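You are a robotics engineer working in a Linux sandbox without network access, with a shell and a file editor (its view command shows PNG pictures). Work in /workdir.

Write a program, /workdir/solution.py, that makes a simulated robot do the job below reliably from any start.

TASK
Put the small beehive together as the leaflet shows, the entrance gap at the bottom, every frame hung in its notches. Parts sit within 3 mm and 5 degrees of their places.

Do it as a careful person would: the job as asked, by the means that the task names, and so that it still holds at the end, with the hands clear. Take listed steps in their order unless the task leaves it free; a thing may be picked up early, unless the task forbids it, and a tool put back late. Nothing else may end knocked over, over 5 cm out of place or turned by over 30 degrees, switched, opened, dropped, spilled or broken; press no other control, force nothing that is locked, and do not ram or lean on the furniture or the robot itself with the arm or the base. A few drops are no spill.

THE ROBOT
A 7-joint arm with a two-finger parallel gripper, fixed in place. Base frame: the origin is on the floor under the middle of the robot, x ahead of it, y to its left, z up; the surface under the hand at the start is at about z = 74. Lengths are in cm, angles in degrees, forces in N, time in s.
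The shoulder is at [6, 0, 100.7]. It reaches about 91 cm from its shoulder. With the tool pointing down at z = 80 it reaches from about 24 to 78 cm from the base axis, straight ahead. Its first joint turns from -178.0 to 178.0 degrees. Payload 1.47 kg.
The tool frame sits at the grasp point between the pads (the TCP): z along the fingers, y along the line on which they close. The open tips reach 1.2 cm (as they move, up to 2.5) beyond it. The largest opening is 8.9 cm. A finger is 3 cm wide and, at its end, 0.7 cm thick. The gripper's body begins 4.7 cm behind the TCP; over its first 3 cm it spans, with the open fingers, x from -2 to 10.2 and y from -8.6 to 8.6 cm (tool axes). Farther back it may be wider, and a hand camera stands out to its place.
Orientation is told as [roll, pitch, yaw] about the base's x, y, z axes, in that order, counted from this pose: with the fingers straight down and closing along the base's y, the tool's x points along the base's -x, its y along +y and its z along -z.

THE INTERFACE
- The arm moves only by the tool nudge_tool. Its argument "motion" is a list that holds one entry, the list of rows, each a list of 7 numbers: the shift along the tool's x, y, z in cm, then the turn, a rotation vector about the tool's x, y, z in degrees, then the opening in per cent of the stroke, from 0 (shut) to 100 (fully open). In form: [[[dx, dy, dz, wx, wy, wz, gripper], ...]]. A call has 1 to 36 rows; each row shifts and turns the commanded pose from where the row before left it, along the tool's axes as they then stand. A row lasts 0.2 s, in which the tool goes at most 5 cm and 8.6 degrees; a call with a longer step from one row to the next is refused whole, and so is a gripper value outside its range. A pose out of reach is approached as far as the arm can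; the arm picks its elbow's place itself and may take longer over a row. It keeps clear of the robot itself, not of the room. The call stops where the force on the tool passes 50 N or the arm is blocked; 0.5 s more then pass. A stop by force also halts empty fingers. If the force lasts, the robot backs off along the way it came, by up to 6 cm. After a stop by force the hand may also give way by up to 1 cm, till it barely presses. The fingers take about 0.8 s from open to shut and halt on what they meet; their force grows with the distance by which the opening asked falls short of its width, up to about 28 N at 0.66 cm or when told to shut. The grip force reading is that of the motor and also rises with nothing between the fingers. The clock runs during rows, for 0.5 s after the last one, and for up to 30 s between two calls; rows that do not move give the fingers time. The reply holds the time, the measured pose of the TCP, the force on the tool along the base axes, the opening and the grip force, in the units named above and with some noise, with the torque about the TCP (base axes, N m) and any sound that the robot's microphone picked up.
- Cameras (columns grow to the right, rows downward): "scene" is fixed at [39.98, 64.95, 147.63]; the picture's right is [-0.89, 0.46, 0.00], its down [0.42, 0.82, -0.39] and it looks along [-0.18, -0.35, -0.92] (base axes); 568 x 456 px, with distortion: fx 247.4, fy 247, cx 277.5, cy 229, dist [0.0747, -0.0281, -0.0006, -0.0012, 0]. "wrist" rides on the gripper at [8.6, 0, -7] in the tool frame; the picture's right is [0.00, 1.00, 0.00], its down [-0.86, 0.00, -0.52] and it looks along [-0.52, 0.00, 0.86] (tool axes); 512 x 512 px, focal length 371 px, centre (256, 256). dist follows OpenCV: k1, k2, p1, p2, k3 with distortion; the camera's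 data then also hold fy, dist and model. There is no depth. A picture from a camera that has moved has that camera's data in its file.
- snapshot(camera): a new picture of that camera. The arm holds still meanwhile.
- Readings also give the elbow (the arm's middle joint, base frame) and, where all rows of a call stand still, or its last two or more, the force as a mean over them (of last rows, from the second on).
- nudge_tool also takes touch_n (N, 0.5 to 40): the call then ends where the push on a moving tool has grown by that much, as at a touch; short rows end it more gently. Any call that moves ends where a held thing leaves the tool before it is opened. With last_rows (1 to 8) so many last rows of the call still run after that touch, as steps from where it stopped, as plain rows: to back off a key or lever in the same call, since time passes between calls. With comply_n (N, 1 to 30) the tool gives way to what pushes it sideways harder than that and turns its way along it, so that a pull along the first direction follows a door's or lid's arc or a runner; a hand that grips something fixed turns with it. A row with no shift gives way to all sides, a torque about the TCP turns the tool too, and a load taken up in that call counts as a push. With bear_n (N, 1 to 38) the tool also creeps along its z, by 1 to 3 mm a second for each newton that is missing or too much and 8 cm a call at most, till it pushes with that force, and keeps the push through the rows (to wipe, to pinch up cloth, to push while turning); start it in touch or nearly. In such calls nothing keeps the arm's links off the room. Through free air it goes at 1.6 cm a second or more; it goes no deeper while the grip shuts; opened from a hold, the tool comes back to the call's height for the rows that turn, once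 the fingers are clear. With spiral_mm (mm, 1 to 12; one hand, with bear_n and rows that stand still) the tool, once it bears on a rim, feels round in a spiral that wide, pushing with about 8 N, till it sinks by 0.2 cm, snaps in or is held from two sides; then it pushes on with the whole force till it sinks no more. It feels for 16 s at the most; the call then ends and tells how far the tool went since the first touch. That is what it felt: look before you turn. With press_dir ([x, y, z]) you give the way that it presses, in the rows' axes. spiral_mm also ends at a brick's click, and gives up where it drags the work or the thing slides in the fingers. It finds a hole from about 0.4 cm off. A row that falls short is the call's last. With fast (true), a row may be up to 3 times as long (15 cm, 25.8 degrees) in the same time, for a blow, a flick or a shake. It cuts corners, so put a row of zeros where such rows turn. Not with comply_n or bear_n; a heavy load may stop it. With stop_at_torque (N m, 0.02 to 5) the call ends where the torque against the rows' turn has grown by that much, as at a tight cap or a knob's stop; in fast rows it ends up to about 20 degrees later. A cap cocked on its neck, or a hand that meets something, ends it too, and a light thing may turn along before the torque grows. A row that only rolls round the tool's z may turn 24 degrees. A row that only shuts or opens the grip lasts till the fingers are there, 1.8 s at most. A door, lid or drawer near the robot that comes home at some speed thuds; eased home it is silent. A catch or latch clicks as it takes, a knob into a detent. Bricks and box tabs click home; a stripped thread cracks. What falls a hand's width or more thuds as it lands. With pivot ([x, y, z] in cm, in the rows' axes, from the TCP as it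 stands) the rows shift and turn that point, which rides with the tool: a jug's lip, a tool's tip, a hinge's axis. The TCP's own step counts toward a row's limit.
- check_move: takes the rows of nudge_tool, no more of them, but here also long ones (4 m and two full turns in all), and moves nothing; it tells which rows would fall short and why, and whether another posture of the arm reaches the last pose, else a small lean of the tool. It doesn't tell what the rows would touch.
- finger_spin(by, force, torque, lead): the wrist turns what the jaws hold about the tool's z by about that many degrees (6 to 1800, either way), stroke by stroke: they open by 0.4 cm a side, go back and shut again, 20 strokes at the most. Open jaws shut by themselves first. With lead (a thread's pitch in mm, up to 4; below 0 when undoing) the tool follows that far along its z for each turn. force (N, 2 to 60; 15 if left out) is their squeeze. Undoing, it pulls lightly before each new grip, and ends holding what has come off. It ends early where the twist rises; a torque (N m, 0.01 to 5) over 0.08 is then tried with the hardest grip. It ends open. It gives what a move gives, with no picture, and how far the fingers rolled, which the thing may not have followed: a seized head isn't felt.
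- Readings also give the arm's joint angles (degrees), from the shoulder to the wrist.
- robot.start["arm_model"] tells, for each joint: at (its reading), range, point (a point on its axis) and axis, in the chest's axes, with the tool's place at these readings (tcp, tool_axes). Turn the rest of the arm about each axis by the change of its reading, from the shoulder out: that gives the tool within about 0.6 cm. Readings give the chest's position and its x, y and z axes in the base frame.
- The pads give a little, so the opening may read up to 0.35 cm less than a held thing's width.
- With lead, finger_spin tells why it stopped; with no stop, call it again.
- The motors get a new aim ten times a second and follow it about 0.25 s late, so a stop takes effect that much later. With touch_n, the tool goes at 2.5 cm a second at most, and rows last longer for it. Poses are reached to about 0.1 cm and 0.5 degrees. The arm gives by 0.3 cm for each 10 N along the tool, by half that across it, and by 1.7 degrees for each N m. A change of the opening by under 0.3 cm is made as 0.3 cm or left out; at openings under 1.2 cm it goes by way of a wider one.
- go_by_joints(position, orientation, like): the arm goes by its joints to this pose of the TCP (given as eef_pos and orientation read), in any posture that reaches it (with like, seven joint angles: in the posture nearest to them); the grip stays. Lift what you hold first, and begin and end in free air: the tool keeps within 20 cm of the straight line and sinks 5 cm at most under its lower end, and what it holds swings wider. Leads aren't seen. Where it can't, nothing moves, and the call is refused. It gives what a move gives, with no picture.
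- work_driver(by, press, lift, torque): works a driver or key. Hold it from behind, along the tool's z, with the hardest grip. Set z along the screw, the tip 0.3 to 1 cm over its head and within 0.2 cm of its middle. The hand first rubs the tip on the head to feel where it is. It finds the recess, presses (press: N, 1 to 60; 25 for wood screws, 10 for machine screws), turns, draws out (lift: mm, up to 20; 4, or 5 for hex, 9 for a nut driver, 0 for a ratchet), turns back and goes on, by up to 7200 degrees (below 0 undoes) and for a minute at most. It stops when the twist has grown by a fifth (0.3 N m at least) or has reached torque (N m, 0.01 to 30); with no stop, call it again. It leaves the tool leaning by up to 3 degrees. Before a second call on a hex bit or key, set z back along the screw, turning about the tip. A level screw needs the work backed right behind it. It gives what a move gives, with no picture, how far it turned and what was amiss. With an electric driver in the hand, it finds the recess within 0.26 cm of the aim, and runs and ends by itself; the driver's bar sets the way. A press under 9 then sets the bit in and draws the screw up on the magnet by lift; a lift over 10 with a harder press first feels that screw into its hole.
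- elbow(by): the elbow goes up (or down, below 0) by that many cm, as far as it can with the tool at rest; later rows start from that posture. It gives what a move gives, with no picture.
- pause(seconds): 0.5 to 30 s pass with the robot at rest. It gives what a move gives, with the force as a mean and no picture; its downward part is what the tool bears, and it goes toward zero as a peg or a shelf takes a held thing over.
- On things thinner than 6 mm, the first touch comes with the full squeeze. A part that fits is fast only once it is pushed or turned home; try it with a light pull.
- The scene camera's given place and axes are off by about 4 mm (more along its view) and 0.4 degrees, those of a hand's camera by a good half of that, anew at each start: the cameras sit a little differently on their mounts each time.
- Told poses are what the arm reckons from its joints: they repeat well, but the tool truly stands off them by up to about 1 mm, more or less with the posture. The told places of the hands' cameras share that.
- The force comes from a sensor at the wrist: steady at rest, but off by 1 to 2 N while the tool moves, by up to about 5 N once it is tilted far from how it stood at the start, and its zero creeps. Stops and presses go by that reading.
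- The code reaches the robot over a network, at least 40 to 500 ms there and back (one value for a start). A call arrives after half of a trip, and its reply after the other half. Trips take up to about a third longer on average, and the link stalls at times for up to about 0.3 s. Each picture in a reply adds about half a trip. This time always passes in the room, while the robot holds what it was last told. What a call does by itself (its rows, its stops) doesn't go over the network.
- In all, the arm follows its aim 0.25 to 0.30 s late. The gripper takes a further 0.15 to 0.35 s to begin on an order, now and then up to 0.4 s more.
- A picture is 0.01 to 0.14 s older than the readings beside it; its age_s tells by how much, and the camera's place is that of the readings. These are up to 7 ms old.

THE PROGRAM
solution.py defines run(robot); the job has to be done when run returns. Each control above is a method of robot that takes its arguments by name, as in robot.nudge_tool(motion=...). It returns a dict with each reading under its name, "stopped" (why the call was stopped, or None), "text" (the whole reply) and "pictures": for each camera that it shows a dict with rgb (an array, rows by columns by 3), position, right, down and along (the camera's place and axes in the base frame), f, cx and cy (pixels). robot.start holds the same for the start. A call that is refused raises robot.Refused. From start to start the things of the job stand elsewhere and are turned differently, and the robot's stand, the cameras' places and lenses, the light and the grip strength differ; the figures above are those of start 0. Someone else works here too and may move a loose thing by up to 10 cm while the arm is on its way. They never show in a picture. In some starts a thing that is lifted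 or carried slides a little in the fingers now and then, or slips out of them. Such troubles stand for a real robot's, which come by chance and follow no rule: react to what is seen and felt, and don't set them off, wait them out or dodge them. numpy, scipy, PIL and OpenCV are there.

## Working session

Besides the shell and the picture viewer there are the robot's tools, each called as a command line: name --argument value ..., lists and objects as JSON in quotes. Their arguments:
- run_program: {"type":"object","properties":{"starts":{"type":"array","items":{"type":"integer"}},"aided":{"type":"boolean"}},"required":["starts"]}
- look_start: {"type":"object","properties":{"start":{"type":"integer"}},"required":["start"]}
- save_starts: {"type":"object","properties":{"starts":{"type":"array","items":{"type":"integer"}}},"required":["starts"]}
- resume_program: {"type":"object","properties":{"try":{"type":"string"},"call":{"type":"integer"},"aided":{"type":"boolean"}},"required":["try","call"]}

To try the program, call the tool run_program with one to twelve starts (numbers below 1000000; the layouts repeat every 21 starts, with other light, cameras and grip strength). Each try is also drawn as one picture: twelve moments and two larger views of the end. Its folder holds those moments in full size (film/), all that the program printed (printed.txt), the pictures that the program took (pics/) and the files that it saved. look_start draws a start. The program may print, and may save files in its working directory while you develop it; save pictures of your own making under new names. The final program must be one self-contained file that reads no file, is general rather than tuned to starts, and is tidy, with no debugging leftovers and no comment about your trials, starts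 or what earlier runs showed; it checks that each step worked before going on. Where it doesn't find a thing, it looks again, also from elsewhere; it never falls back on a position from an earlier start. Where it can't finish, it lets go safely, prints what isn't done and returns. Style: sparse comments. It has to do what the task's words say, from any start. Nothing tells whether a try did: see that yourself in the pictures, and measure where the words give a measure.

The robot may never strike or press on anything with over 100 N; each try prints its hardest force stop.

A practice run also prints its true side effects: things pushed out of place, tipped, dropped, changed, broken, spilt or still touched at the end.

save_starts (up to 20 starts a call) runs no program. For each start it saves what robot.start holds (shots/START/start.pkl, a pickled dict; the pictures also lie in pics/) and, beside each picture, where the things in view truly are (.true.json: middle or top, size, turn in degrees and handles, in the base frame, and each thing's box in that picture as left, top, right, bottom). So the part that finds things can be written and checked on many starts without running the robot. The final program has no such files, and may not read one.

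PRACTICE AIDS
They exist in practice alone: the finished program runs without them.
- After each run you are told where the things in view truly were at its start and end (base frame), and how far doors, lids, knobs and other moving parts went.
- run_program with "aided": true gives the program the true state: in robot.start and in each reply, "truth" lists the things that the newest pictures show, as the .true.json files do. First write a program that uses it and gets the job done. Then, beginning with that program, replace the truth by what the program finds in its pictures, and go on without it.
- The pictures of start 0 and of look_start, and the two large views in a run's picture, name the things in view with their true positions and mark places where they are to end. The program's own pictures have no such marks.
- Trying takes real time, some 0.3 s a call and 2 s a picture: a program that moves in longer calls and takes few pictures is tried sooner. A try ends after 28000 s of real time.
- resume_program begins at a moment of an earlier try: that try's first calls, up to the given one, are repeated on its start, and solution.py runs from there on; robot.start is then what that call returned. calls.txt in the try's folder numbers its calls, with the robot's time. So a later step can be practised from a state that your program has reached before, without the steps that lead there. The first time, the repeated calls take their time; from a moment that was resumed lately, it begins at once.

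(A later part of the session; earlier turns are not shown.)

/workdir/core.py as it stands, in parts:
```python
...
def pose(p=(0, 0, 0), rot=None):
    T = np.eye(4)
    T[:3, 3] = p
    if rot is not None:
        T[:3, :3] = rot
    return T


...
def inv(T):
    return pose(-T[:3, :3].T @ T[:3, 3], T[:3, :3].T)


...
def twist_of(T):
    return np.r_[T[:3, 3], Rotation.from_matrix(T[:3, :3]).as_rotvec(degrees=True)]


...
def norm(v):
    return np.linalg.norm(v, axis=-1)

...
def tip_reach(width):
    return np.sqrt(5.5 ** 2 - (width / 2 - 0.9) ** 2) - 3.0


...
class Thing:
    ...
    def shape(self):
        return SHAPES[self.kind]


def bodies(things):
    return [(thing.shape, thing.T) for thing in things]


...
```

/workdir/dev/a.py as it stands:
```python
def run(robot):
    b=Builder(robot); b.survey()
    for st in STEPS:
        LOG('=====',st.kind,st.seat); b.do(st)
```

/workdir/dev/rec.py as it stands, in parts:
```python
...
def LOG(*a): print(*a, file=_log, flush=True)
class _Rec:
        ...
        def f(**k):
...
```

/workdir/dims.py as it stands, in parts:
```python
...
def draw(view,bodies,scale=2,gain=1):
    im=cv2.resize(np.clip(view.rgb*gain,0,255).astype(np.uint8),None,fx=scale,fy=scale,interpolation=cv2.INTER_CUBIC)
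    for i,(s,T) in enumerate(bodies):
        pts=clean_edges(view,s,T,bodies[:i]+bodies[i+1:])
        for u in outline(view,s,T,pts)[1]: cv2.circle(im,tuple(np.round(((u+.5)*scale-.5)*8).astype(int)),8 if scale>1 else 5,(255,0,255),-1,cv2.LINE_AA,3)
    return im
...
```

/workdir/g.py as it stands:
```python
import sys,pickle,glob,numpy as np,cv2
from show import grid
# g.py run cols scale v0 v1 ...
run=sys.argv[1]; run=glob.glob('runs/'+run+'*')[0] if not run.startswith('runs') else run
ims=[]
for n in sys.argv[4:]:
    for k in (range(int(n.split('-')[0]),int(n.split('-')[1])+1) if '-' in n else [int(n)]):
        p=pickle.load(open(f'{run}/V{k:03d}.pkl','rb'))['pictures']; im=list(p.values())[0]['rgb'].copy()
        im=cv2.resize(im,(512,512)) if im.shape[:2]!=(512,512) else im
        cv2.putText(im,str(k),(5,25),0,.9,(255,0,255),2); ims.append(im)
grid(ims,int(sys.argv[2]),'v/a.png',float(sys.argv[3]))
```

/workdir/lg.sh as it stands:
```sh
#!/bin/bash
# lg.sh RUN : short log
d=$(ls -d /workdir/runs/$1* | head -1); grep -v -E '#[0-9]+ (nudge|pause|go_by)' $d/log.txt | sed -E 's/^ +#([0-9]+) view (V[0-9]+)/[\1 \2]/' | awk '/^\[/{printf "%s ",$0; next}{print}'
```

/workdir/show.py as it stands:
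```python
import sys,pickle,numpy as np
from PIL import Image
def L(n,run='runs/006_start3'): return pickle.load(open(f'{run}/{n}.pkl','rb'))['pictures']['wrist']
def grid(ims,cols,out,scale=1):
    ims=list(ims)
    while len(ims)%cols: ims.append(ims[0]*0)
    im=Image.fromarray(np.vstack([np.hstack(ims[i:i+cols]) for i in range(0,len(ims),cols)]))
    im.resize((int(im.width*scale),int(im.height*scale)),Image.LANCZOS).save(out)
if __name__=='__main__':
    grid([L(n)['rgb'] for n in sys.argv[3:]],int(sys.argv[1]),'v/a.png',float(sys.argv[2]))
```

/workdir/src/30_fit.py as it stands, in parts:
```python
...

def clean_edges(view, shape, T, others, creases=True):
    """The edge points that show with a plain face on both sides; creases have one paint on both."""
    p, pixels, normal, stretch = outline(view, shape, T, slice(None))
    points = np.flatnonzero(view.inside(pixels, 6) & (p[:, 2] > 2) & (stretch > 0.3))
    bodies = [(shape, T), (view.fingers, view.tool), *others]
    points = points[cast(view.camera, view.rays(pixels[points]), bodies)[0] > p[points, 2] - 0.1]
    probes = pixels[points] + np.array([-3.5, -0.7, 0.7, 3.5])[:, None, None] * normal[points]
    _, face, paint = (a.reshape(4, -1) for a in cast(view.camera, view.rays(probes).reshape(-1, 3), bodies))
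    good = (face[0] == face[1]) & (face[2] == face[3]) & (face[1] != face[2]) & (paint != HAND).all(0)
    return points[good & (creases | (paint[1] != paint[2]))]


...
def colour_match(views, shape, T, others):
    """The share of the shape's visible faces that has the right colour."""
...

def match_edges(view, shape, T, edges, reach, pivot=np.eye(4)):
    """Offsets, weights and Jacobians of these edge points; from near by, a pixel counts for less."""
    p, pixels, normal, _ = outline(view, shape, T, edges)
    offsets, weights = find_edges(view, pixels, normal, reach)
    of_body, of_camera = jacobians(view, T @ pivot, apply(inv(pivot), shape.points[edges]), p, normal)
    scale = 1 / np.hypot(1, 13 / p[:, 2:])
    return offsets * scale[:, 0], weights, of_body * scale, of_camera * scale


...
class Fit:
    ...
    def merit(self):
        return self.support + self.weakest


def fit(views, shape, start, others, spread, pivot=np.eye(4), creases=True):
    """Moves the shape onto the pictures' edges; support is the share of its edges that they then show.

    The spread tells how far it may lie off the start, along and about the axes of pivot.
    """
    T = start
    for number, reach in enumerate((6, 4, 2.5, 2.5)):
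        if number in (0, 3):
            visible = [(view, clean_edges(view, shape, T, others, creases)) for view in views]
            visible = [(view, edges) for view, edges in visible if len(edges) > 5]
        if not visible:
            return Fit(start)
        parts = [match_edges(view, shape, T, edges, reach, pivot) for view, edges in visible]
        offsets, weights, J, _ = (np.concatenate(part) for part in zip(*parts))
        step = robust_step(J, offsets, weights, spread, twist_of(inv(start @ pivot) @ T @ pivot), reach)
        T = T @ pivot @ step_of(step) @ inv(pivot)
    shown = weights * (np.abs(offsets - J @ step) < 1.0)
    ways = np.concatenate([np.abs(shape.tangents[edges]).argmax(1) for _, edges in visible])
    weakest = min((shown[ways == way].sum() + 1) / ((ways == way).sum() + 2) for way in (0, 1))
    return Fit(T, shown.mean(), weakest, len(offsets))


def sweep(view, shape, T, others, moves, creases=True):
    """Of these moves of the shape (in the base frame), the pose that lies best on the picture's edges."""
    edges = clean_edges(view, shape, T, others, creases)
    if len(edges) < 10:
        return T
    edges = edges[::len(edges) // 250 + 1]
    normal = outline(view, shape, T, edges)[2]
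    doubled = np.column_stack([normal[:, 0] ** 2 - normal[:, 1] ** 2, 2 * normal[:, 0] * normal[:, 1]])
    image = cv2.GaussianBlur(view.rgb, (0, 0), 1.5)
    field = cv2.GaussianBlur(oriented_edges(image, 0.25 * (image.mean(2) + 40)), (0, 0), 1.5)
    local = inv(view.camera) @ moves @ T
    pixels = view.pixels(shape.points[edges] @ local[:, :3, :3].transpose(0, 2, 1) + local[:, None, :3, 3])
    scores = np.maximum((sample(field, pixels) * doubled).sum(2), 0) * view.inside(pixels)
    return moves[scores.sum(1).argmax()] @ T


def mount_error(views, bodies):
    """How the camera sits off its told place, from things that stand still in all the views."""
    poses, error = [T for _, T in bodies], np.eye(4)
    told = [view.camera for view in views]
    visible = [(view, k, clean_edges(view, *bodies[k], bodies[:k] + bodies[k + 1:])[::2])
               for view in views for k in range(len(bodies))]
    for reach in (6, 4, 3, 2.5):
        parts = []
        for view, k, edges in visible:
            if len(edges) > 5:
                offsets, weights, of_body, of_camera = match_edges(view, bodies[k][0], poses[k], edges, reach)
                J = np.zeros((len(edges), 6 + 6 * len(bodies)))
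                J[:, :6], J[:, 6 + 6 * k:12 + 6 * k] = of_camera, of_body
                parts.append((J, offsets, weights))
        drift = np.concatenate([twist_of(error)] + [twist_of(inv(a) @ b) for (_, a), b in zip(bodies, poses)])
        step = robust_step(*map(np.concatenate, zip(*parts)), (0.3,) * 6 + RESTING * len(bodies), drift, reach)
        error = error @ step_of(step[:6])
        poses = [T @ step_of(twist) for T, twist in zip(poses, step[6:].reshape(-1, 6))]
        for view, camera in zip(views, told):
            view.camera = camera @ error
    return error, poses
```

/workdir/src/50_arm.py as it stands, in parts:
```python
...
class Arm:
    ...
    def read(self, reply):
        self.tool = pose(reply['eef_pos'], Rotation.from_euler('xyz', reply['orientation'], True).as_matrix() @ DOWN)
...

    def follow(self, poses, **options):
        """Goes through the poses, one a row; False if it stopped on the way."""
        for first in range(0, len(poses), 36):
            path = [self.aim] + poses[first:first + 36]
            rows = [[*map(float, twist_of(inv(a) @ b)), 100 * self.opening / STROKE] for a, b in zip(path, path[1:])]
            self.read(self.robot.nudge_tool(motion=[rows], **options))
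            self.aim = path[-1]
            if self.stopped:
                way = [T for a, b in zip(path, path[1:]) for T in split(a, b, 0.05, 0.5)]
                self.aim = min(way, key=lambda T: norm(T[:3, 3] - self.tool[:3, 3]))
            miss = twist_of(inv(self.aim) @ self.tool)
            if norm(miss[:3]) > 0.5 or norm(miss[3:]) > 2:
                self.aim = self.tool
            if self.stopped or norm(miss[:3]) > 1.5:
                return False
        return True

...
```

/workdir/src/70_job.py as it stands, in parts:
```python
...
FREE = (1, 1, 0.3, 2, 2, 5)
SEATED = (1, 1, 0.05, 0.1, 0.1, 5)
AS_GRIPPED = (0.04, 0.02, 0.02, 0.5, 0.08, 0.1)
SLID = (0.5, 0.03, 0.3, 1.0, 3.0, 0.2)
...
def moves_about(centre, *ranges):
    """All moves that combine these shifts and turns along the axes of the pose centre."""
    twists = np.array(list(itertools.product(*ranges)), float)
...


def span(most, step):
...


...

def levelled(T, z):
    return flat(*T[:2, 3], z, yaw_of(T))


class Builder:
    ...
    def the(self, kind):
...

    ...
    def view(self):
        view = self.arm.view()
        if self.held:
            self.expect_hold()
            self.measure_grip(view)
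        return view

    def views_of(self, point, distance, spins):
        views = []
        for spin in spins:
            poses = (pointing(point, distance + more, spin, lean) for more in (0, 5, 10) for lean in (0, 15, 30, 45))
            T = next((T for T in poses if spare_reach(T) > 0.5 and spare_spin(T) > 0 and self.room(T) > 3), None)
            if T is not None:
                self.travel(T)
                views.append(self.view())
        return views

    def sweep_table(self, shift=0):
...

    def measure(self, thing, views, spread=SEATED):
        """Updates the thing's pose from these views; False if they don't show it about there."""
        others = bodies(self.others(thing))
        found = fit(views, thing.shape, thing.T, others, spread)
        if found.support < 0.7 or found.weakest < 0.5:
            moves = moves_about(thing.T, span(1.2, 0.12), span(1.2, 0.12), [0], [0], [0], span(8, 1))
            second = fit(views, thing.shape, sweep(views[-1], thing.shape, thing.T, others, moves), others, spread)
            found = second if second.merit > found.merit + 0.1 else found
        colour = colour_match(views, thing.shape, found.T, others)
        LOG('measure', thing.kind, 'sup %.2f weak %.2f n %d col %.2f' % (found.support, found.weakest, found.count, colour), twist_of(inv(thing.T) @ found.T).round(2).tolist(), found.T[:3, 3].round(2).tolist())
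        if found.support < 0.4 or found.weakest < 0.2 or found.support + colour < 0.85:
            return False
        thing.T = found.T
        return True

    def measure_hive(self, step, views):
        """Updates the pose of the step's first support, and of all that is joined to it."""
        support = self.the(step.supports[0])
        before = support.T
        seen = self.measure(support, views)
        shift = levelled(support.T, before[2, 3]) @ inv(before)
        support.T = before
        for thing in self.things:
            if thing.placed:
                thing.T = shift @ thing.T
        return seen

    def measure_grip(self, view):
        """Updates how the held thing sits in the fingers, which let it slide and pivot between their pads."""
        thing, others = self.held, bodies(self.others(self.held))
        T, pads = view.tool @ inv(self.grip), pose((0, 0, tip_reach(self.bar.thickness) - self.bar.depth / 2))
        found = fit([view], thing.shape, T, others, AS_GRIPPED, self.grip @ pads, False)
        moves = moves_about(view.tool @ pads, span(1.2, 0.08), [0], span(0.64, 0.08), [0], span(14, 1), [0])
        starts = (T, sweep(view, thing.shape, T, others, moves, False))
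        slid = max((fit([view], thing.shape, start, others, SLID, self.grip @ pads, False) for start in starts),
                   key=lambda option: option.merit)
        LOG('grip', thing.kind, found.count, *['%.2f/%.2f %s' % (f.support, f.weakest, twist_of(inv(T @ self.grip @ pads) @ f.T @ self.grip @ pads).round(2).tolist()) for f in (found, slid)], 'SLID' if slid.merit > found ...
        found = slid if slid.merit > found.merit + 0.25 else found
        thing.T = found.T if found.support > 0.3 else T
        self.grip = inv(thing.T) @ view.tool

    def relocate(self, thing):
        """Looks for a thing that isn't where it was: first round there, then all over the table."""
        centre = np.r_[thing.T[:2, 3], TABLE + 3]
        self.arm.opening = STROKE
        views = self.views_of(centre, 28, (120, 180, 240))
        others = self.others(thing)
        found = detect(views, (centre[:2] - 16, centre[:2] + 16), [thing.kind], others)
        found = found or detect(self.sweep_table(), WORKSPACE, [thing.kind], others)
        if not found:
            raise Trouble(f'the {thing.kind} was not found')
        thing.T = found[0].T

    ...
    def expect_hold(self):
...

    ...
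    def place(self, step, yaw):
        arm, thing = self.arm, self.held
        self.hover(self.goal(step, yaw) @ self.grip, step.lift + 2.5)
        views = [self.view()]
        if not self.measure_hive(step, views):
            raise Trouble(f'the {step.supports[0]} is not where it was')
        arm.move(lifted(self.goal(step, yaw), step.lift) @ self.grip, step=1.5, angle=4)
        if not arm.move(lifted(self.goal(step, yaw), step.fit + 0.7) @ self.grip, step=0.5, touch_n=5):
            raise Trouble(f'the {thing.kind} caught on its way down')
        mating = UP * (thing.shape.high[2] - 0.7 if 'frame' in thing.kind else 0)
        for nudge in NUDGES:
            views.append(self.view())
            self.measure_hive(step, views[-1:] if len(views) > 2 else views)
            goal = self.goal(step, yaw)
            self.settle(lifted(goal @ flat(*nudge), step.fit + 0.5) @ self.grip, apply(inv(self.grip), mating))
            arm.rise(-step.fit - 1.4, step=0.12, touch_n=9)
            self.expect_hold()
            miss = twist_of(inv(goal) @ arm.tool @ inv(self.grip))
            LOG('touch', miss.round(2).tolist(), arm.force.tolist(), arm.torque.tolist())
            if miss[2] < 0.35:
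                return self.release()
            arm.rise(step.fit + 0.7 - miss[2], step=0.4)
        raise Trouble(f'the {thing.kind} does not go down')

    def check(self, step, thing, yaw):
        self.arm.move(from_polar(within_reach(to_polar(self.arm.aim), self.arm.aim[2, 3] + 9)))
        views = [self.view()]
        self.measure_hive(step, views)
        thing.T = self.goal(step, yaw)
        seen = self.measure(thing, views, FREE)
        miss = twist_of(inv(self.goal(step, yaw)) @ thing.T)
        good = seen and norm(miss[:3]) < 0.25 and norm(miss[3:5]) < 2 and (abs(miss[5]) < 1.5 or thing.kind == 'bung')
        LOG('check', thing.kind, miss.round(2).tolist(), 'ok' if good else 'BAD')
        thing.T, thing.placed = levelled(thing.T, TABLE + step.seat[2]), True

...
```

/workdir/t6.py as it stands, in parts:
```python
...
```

```bash
cd /workdir; ./lg.sh 015 | cut -c1-190 | sed -n '/=====/,$p' | head -120; n=$(ls runs/015_start3/V*.pkl | wc -l); python g.py runs/015_start3 3 1 $((n-3))-$((n-1))
```

```text
===== entrance block (0, -6.38, 1.2)
plan entrance block 0.9 [0.0, 0.0, 3.4, 0.0, 0.0, 0.0]
[72 V016] measure entrance block sup 1.00 weak 0.92 n 114 col 1.00 [-0.01, -0.04, 0.01, 0.0, 0.0, 0.04] [32.26, -16.28, 74.01]
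settle [0.6] [0.03, -0.02, 0.0] [-0.1, 0.0, -0.3]
[81 V017] grip entrance block 76 0.95/0.91 [-0.01, 0.01, -0.01, 0.14, -0.01, 0.09] 0.97/0.95 [-0.25, 0.01, 0.03, 0.29, 0.47, 0.12] 
measure floor sup 1.00 weak 0.99 n 174 col 0.73 [-0.0, 0.02, -0.01, -0.0, -0.02, -0.09] [48.01, -11.76, 73.99]
[85 V018] grip entrance block 71 0.88/0.83 [-0.02, -0.01, -0.01, -0.08, -0.02, 0.0] 1.00/0.95 [-0.25, 0.0, 0.21, 0.09, -0.91, 0.08] 
measure floor sup 0.98 weak 0.97 n 274 col 0.73 [-0.0, -0.0, -0.01, 0.0, -0.01, -0.0] [48.01, -11.76, 73.99]
settle [0.4] [-0.01, 0.0, -0.08] [0.1, -0.1, -0.1]
touch [-0.03, -0.02, 0.04, 0.14, 0.07, -0.14] [-1.2, 0.3, 1.7] [0.18, 0.02, 0.02]
[92 V019] measure floor sup 0.99 weak 0.99 n 308 col 0.55 [0.0, 0.03, -0.0, -0.02, -0.04, 0.02] [48.04, -11.76, 74.0]
measure entrance block sup 0.91 weak 0.50 n 87 col 0.97 [0.0, 0.03, -0.03, -0.01, -0.1, 0.01] [41.64, -11.42, 75.17]
check entrance block [0.0, 0.03, -0.03, -0.01, -0.1, 0.01] ok
===== brood box (0, 0, 2.8)
plan brood box 1.0 [0.0, -6.8, 10.3, 0.0, 0.0, 180.0]
[97 V020] measure brood box sup 0.93 weak 0.90 n 518 col 0.76 [-0.03, -0.03, 0.03, 0.02, -0.01, -0.07] [59.48, 9.53, 74.01]
settle [0.7] [-0.02, -0.0, 0.01] [-0.3, 0.2, 0.1]
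[106 V021] grip brood box 128 1.00/0.97 [-0.05, 0.01, -0.01, -0.64, -0.06, -0.01] 1.00/0.97 [-0.06, 0.01, 0.01, -0.67, -0.2, 0.04] 
measure floor sup 1.00 weak 0.99 n 220 col 0.45 [0.01, -0.03, 0.02, -0.03, -0.02, -0.06] [48.01, -11.78, 74.02]
[110 V022] grip brood box 129 0.96/0.93 [0.01, -0.0, -0.01, -0.27, -0.09, 0.0] 0.99/0.98 [-0.02, -0.02, 0.22, 0.1, -0.71, 0.04] 
measure floor sup 0.88 weak 0.79 n 306 col 0.34 [0.01, 0.01, 0.04, -0.0, -0.03, 0.02] [48.02, -11.79, 74.04]
settle [1.3, 1.1, 1.0, 0.6] [-0.01, -0.0, 0.01] [-0.1, -0.1, 0.3]
touch [-0.01, -0.02, 0.04, -0.01, 0.13, 0.27] [-0.4, -0.2, -2.3] [0.02, 0.32, -0.04]
[120 V023] measure floor sup 0.94 weak 0.95 n 135 col 0.17 [0.03, -0.02, 0.01, -0.01, 0.0, 0.14] [47.99, -11.82, 74.01]
measure brood box sup 0.95 weak 0.91 n 630 col 0.55 [0.04, 0.03, 0.01, -0.21, -0.23, 0.09] [48.02, -11.86, 76.81]
check brood box [0.04, 0.03, 0.01, -0.21, -0.23, 0.09] ok
===== deep frame (-6, 0, 4.6)
plan deep frame 1.7 [0.0, 0.0, 11.0, 0.0, 0.0, 90.0]
[124 V024] measure deep frame sup 1.00 weak 0.93 n 100 col 0.96 [0.02, -0.0, 0.02, -0.0, -0.0, 0.2] [39.86, 15.49, 74.62]
settle [0.7] [-0.02, 0.05, 0.0] [0.0, -0.1, 0.2]
[133 V025] grip deep frame 37 1.00/0.93 [0.02, 0.01, 0.0, 0.01, 0.01, -0.02] 1.00/0.93 [0.06, 0.01, -0.12, 0.04, 0.86, 0.0] 
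measure brood box sup 0.84 weak 0.79 n 576 col 0.75 [-0.03, 0.06, -0.0, 0.14, -0.05, 0.01] [48.08, -11.83, 76.8]
[137 V026] grip deep frame 33 1.00/0.93 [0.02, -0.01, 0.01, -0.01, 0.02, -0.0] 1.00/0.94 [0.1, -0.01, -0.04, 0.06, 0.09, 0.05] 
measure brood box sup 0.83 weak 0.77 n 819 col 0.73 [0.0, -0.01, 0.0, 0.13, -0.08, 0.03] [48.07, -11.83, 76.8]
settle [1.3, 1.2, 0.7] [0.05, 0.02, -0.03] [0.1, -0.0, -0.2]
touch [-0.01, -0.02, 0.06, 0.08, -0.0, -0.18] [-0.9, -0.4, 0.7] [0.06, -0.04, 0.01]
[146 V027] measure brood box sup 0.85 weak 0.82 n 518 col 0.80 [-0.0, -0.0, 0.02, 0.14, 0.01, -0.06] [48.07, -11.83, 76.82]
measure deep frame sup 1.00 weak 0.93 n 89 col 0.90 [-0.0, -0.13, 0.46, 0.05, 0.02, 0.23] [48.51, -5.85, 79.06]
check deep frame [-0.0, -0.13, 0.46, 0.05, 0.02, 0.23] BAD
===== deep frame (-3, 0, 4.6)
plan deep frame 1.1 [0.0, 0.0, 11.0, 0.0, 0.0, 90.0]
[150 V028] measure deep frame sup 0.97 weak 0.86 n 100 col 0.91 [-0.01, 0.01, 0.02, -0.0, -0.0, 0.12] [39.48, 12.11, 74.62]
settle [1.8, 0.8] [-0.05, -0.04, -0.05] [0.1, -0.1, -0.1]
[160 V029] grip deep frame 35 0.94/0.87 [-0.02, 0.0, -0.01, -0.0, -0.01, -0.0] 0.96/0.90 [0.05, 0.0, -0.05, -0.02, -0.04, 0.0] 
measure brood box sup 0.85 weak 0.70 n 494 col 0.75 [-0.0, -0.02, 0.01, 0.02, -0.08, 0.04] [48.05, -11.83, 76.81]
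[164 V030] grip deep frame 41 1.00/0.95 [0.05, -0.0, -0.01, -0.0, -0.03, -0.0] 1.00/0.95 [0.09, -0.0, -0.12, -0.03, 0.57, -0.01] 
measure brood box sup 0.84 weak 0.76 n 853 col 0.77 [0.0, 0.03, 0.0, 0.06, -0.08, -0.09] [48.08, -11.83, 76.8]
settle [2.5, 0.5] [-0.03, 0.02, -0.03] [0.1, -0.1, 0.2]
touch [-0.06, -0.04, -0.04, 0.25, 0.11, 0.11] [-0.5, -0.2, 0.6] [0.04, -0.07, -0.01]
[172 V031] measure brood box sup 0.87 weak 0.80 n 599 col 0.77 [-0.12, 0.04, 0.02, 0.13, -0.02, 0.02] [48.13, -11.71, 76.82]
measure deep frame sup 1.00 weak 0.93 n 93 col 0.90 [-0.04, -0.12, 0.43, -0.03, -0.0, 0.15] [48.4, -8.76, 79.03]
check deep frame [-0.04, -0.12, 0.43, -0.03, -0.0, 0.15] BAD
===== deep frame (0, 0, 4.6)
plan deep frame 1.1 [0.0, 0.0, 11.0, 0.0, 0.0, 90.0]
[176 V032] measure deep frame sup 0.95 weak 0.61 n 100 col 0.90 [-0.04, -0.03, 0.02, -0.0, -0.0, -0.24] [39.15, 8.7, 74.62]
settle [1.7, 1.8, 0.8] [0.04, 0.04, 0.0] [0.1, -0.1, 0.0]
[187 V033] grip deep frame 35 0.94/0.88 [-0.0, -0.01, -0.0, 0.0, -0.0, 0.03] 0.97/0.92 [0.1, -0.01, -0.08, 0.06, 0.1, 0.06] 
measure brood box sup 0.89 weak 0.81 n 624 col 0.71 [0.01, 0.01, 0.02, 0.15, -0.04, -0.0] [48.14, -11.72, 76.82]
[191 V034] grip deep frame 42 1.00/0.95 [0.01, 0.0, -0.0, 0.03, -0.0, -0.01] 1.00/0.95 [0.05, 0.0, -0.12, 0.09, 0.82, -0.01] 
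measure brood box sup 0.87 weak 0.78 n 886 col 0.74 [0.0, -0.01, 0.01, 0.15, -0.06, -0.0] [48.13, -11.72, 76.81]
settle [2.8, 1.2, 0.5] [0.0, -0.02, -0.01] [-0.1, -0.1, 0.2]
touch [0.01, -0.02, 0.03, 0.0, -0.13, 0.17] [-0.3, -0.1, 0.4] [0.05, 0.05, -0.02]
[200 V035] measure brood box sup 0.89 weak 0.82 n 606 col 0.71 [0.0, 0.02, 0.02, 0.15, -0.03, -0.01] [48.15, -11.73, 76.82]
measure deep frame sup 1.00 weak 0.93 n 89 col 0.90 [-0.0, -0.11, 0.44, 0.01, 0.01, 0.17] [48.26, -11.74, 79.04]
check deep frame [-0.0, -0.11, 0.44, 0.01, 0.01, 0.17] BAD
===== deep frame (3, 0, 4.6)
plan deep frame 0.5 [0.0, 0.0, 11.0, 0.0, 0.0, 90.0]
[204 V036] measure deep frame sup 1.00 weak 0.93 n 100 col 0.90 [-0.02, 0.07, 0.02, -0.0, 0.0, -0.31] [40.21, 18.84, 74.62]
settle [2.2, 1.0, 0.6] [-0.05, 0.01, -0.09] [-0.0, 0.0, 0.0]
[215 V037] grip deep frame 43 0.98/0.90 [0.01, -0.01, 0.0, 0.0, 0.01, -0.02] 0.98/0.90 [0.09, -0.01, -0.1, 0.13, 0.6, 0.01] 
measure brood box sup 0.85 weak 0.70 n 448 col 0.67 [0.0, -0.06, 0.02, 0.05, -0.03, 0.02] [48.09, -11.73, 76.82]
[219 V038] grip deep frame 41 0.98/0.92 [0.04, -0.01, -0.0, -0.02, -0.01, 0.02] 0.98/0.92 [0.07, -0.01, -0.1, -0.1, 0.64, 0.04] 
measure brood box sup 0.86 weak 0.71 n 691 col 0.70 [-0.0, 0.0, 0.01, -0.0, -0.02, 0.03] [48.1, -11.72, 76.81]
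settle [3.0, 1.6, 0.4] [-0.01, 0.0, 0.02] [0.2, -0.0, -0.1]
touch [-0.05, -0.03, -0.0, -0.0, 0.22, -0.05] [-0.1, -0.3, 0.2] [0.05, -0.02, 0.0]
[228 V039] measure brood box sup 0.89 weak 0.82 n 535 col 0.65 [0.01, 0.05, 0.03, 0.16, 0.0, -0.04] [48.15, -11.73, 76.83]
measure deep frame sup 1.00 weak 0.93 n 89 col 0.91 [-0.02, -0.15, 0.46, -0.06, 0.02, 0.01] [48.14, -14.75, 79.06]
check deep frame [-0.02, -0.15, 0.46, -0.06, 0.02, 0.01] BAD
===== deep frame (6, 0, 4.6)
plan deep frame 0.9 [0.0, 0.0, 11.0, 0.0, 0.0, 90.0]
[232 V040] measure deep frame sup 0.96 weak 0.72 n 100 col 0.90 [-0.05, 0.04, 0.02, -0.0, 0.0, 0.04] [38.74, 5.31, 74.63]
settle [3.0, 1.3, 0.8] [0.05, 0.03, -0.03] [0.1, -0.1, 0.2]
[243 V041] grip deep frame 59 0.91/0.88 [0.03, 0.01, 0.01, 0.04, 0.02, 0.04] 0.91/0.87 [0.07, 0.0, -0.11, 0.05, 1.04, 0.02] 
measure brood box sup 0.83 weak 0.75 n 340 col 0.65 [0.01, -0.06, 0.02, 0.06, 0.0, -0.02] [48.09, -11.74, 76.82]
[247 V042] grip deep frame 53 0.92/0.88 [0.01, -0.02, 0.0, -0.06, 0.0, -0.02] 0.92/0.88 [-0.01, -0.02, 0.06, -0.11, -0.03, -0.01] 
measure brood box sup 0.82 weak 0.75 n 510 col 0.71 [-0.02, -0.02, -0.01, 0.06, 0.07, -0.14] [48.07, -11.72, 76.79]
settle [3.8, 0.8] [-0.04, 0.05, -0.1] [0.0, -0.0, -0.1]
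touch [-0.02, -0.07, 0.13, -0.03, 0.02, -0.06] [-0.5, 0.3, 0.6] [0.03, 0.01, -0.01]
[255 V043] measure brood box sup 0.88 weak 0.85 n 448 col 0.58 [0.01, 0.08, 0.05, 0.18, 0.0, 0.17] [48.14, -11.73, 76.85]
measure deep frame sup 1.00 weak 0.93 n 88 col 0.91 [-0.01, -0.14, 0.49, -0.04, -0.07, -0.2] [47.97, -17.74, 79.09]
check deep frame [-0.01, -0.14, 0.49, -0.04, -0.07, -0.2] BAD
===== excluder (0, 0, 14.0)
plan excluder 0.6 [0.0, 6.9, 2.9, 0.0, 0.0, 180.0]
[259 V044] measure excluder sup 1.00 weak 0.99 n 320 col 0.97 [-0.0, -0.06, -0.02, 0.05, -0.03, -0.09] [42.41, 34.76, 73.98]
settle [2.5, 0.8] [0.02, 0.06, 0.03] [0.2, 0.2, 0.2]
[269 V045] grip excluder 88 1.00/0.96 [-0.05, 0.01, -0.0, -0.13, -0.0, 0.08] 0.99/0.96 [-0.08, -0.0, 0.16, -0.33, -0.99, 0.04] 
measure brood box sup 0.00 weak 0.00 n 0 col 0.00 [0.0, 0.0, 0.0, 0.0, 0.0, 0.0] [48.14, -11.73, 76.8]
Traceback (most recent call last):
  File "solution.py", line 1188, in run
    try: _run(_Rec(robot))
         ~~~~^^^^^^^^^^^^^
  File "solution.py", line 1163, in run
    LOG('=====',st.kind,st.seat); b.do(st)
                                  ~~~~^^^^
  File "solution.py", line 1156, in do
    self.place(step, yaw)
    ~~~~~~~~~~^^^^^^^^^^^
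  File "solution.py", line 1123, in place
    raise Trouble(f'the {step.supports[0]} is not where it was')
<run_path>.Trouble: the brood box is not where it was

cpu 36
```

View /workdir/v/a.png

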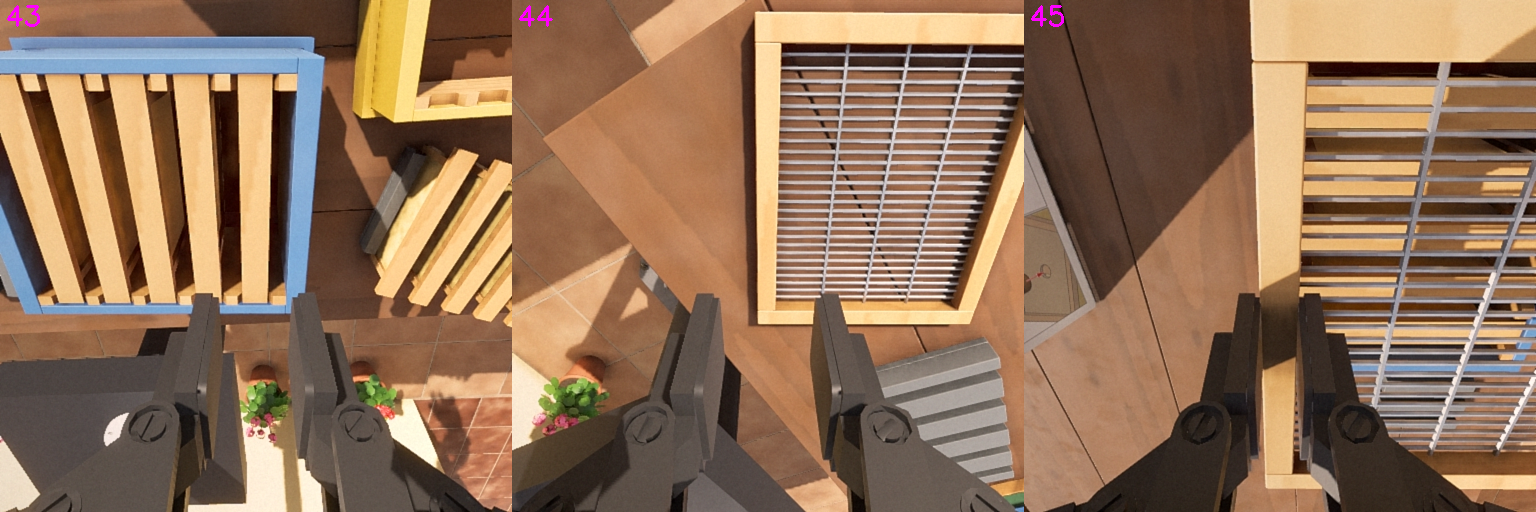

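```bash
cd /workdir; cat t6.out; python - <<'E'
p='src/30_fit.py'; s=open(p).read()
s=s.replace('''def clean_edges(view, shape, T, others, creases=True):
    """The edge points that show with a plain face on both sides; creases have one paint on both."""''','''def clean_edges(view, shape, T, others):
    """The edge points with a plain face on both sides, and how surely each shows: less so within one paint."""''')
s=s.replace("    return points[good & (creases | (paint[1] != paint[2]))]","    return points[good], np.where(paint[1] == paint[2], 0.35, 1.0)[good]")
s=s.replace(", pivot=np.eye(4), creases=True):",", pivot=np.eye(4)):")
s=s.replace('''            visible = [(view, clean_edges(view, shape, T, others, creases)) for view in views]
            visible = [(view, edges) for view, edges in visible if len(edges) > 5]
''','''            visible = [(view, *clean_edges(view, shape, T, others)) for view in views]
            visible = [entry for entry in visible if len(entry[1]) > 5]
''')
s=s.replace("reach, pivot) for view, edges in visible]","reach, pivot) for view, edges, _ in visible]")
a=s.index("    shown = weights * (np.abs"); b=s.index("def sweep(")
s=s[:a]+'''    sure = np.concatenate([sure for *_, sure in visible])
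    shown = sure * weights * (np.abs(offsets - J @ step) < 1.0)
    ways = np.concatenate([np.abs(shape.tangents[edges]).argmax(1) for _, edges, _ in visible])
    weakest = min((shown[ways == way].sum() + 1) / (sure[ways == way].sum() + 1) for way in (0, 1))
    return Fit(T, shown.sum() / sure.sum(), weakest, len(offsets))


'''+s[b:]
s=s.replace("def sweep(view, shape, T, others, moves, creases=True):","def sweep(view, shape, T, others, moves):")
s=s.replace("edges = clean_edges(view, shape, T, others, creases)","edges, _ = clean_edges(view, shape, T, others)")
s=s.replace("bodies[:k] + bodies[k + 1:])[::2])","bodies[:k] + bodies[k + 1:])[0][::2])")
s=s.replace('''        return self.support + self.weakest
''','''        return self.support + self.weakest

    @property
    def sound(self):
        return self.support > 0.72 and self.weakest > 0.55
''')
open(p,'w').write(s)
s=open('dims.py').read().replace('pts=clean_edges','pts,pa=clean_edges'); open('dims.py','w').write(s)

p='src/50_arm.py'; s=open(p).read()
s=s.replace("if norm(miss[:3]) > 0.5 or norm(miss[3:]) > 2:","if norm(miss[:3]) > 0.16 or norm(miss[3:]) > 0.8:")
open(p,'w').write(s)

p='src/70_job.py'; s=open(p).read()
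a=s.index("    def measure(self"); b=s.index("    def relocate")
s=s[:a]+'''    def measure(self, thing, views, spread=SEATED):
        """Updates the thing's pose from these views; False if they don't show it about there, None if it is hidden."""
        others = bodies(self.others(thing))
        found = fit(views, thing.shape, thing.T, others, spread)
        if found.count < 25:
            LOG('measure', thing.kind, 'hidden', found.count)
            return None
        if not found.sound:
            moves = moves_about(thing.T, span(1.2, 0.12), span(1.2, 0.12), [0], [0], [0], span(8, 1))
            starts = (thing.T, sweep(views[-1], thing.shape, thing.T, others, moves))
            found = best_of(found, *(fit(views, thing.shape, start, others, FREE) for start in starts))
        colour = colour_match(views, thing.shape, found.T, others)
        LOG('measure', thing.kind, 'sup %.2f weak %.2f n %d col %.2f' % (found.support, found.weakest, found.count, colour), twist_of(inv(thing.T) @ found.T).round(2).tolist(), found.T[:3, 3].round(2).tolist())
        if found.support < 0.4 or found.weakest < 0.25 or found.support + colour < 0.85:
            return False
        thing.T = found.T
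        return True

    def measure_hive(self, step, views):
        """Updates the pose of the step's first support, and of all that is joined to it."""
        support = self.the(step.supports[0])
        before = support.T
        seen = self.measure(support, views)
        shift = levelled(support.T, before[2, 3]) @ inv(before)
        support.T = before
        for thing in self.things:
            if thing.placed:
                thing.T = shift @ thing.T
        return seen

    def measure_grip(self, view):
        """Updates how the held thing sits in the fingers, which let it slide and pivot between their pads."""
        thing, others = self.held, bodies(self.others(self.held))
        T, pads = view.tool @ inv(self.grip), pose((0, 0, tip_reach(self.bar.thickness) - self.bar.depth / 2))
        found = first = fit([view], thing.shape, T, others, AS_GRIPPED, self.grip @ pads)
        if not found.sound:
            moves = moves_about(view.tool @ pads, span(1.2, 0.08), [0], span(0.64, 0.08), [0], span(14, 1), [0])
            starts = (T, sweep(view, thing.shape, T, others, moves))
            found = best_of(found, *(fit([view], thing.shape, start, others, SLID, self.grip @ pads) for start in starts))
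        LOG('grip', thing.kind, found.count, *['%.2f/%.2f %s' % (f.support, f.weakest, twist_of(inv(T @ self.grip @ pads) @ f.T @ self.grip @ pads).round(2).tolist()) for f in ([first] if found is first else [first, found])], '' if found is first else 'SLID')
        thing.T = found.T if found.support > 0.3 else T
        self.grip = inv(thing.T) @ view.tool

'''+s[b:]
s=s.replace('''def levelled(''','''def best_of(expected, *rivals):
    rival = max(rivals, key=lambda found: found.merit)
    return rival if rival.merit > expected.merit + 0.2 else expected


def levelled(''')
s=s.replace("if not self.measure_hive(step, views):","if self.measure_hive(step, views) is False:")
s=s.replace('''            self.expect_hold()
            miss = twist_of(inv(goal) @ arm.tool @ inv(self.grip))
''','''            self.view()
            miss = twist_of(inv(goal) @ thing.T)
''')
s=s.replace("if miss[2] < 0.35:","if miss[2] < 0.3 and norm(miss[3:5]) < 2:")
s=s.replace("seen = self.measure(thing, views, FREE)","seen = self.measure(thing, views)")
open(p,'w').write(s)
E
./mkdev.sh dev/a.py;  (python t6.py runs/010_* runs/011_* > t6.out 2>&1 &)
```

```text
Traceback (most recent call last):
  File "/workdir/t6.py", line 16, in <module>
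    print(s,n1,len(th),'%.0f %.0fs'%(t1-t,t2-t1),twist_of(e).round(2),'merit',m1,min(M),'sup min %.2f %s'%min(S),'err max %.2f'%max(D),'leaflet z %.2f tilt %.1f'%(L.T[2,3],tilt_of(L.T)),flush=True)
                                                 ~~~~~~~~^^^
  File "/workdir/core.py", line 45, in twist_of
    return np.r_[T[:3, 3], Rotation.from_matrix(T[:3, :3]).as_rotvec(degrees=True)]
                 ~^^^^^^^
TypeError: tuple indices must be integers or slices, not tuple
```

run_program --starts '[3]'

```text
start 3: the program ran to its end; ended at 906 s after 538 calls; force stops 0; side effects: none; picture: runs/016_start3/film.png
truly, at the start (base frame, cm): hive floor middle [46.5, -11.7, 76.0], turned -93.0 degrees; entrance block middle [32.3, -16.3, 75.4], turned -103.0 degrees; brood box middle [59.5, 9.5, 79.6], turned -90.0 degrees; deep frame middle [40.3, 18.8, 79.2], turned -96.0 degrees; deep frame middle [39.9, 15.4, 79.2], turned -96.0 degrees; deep frame middle [39.5, 12.1, 79.2], turned -96.0 degrees; deep frame middle [39.2, 8.7, 79.2], turned -96.0 degrees; deep frame middle [38.8, 5.3, 79.2], turned -96.0 degrees; queen excluder middle [42.4, 34.7, 74.5], turned 61.0 degrees; honey box middle [58.4, -35.9, 78.2], turned -89.0 degrees; shallow frame middle [41.7, -31.0, 77.4], turned -109.0 degrees; shallow frame middle [40.6, -34.2, 77.4], turned -109.0 degrees; shallow frame middle [39.4, -37.5, 77.4], turned -109.0 degrees; shallow frame middle [38.3, -40.7, 77.4], turned -109.0 degrees; shallow frame middle [37.2, -43.9, 77.4], turned -109.0 degrees; crown board middle [39.6, -61.4, 74.5], turned -87.0 degrees
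truly, at the end (base frame, cm): hive floor middle [46.6, -11.8, 76.0], turned -93.0 degrees; brood box middle [48.1, -11.9, 82.4], turned 87.0 degrees; honey box middle [48.2, -11.9, 91.3], turned -93.0 degrees; hive roof middle [48.2, -12.0, 97.7], turned -93.0 degrees
```

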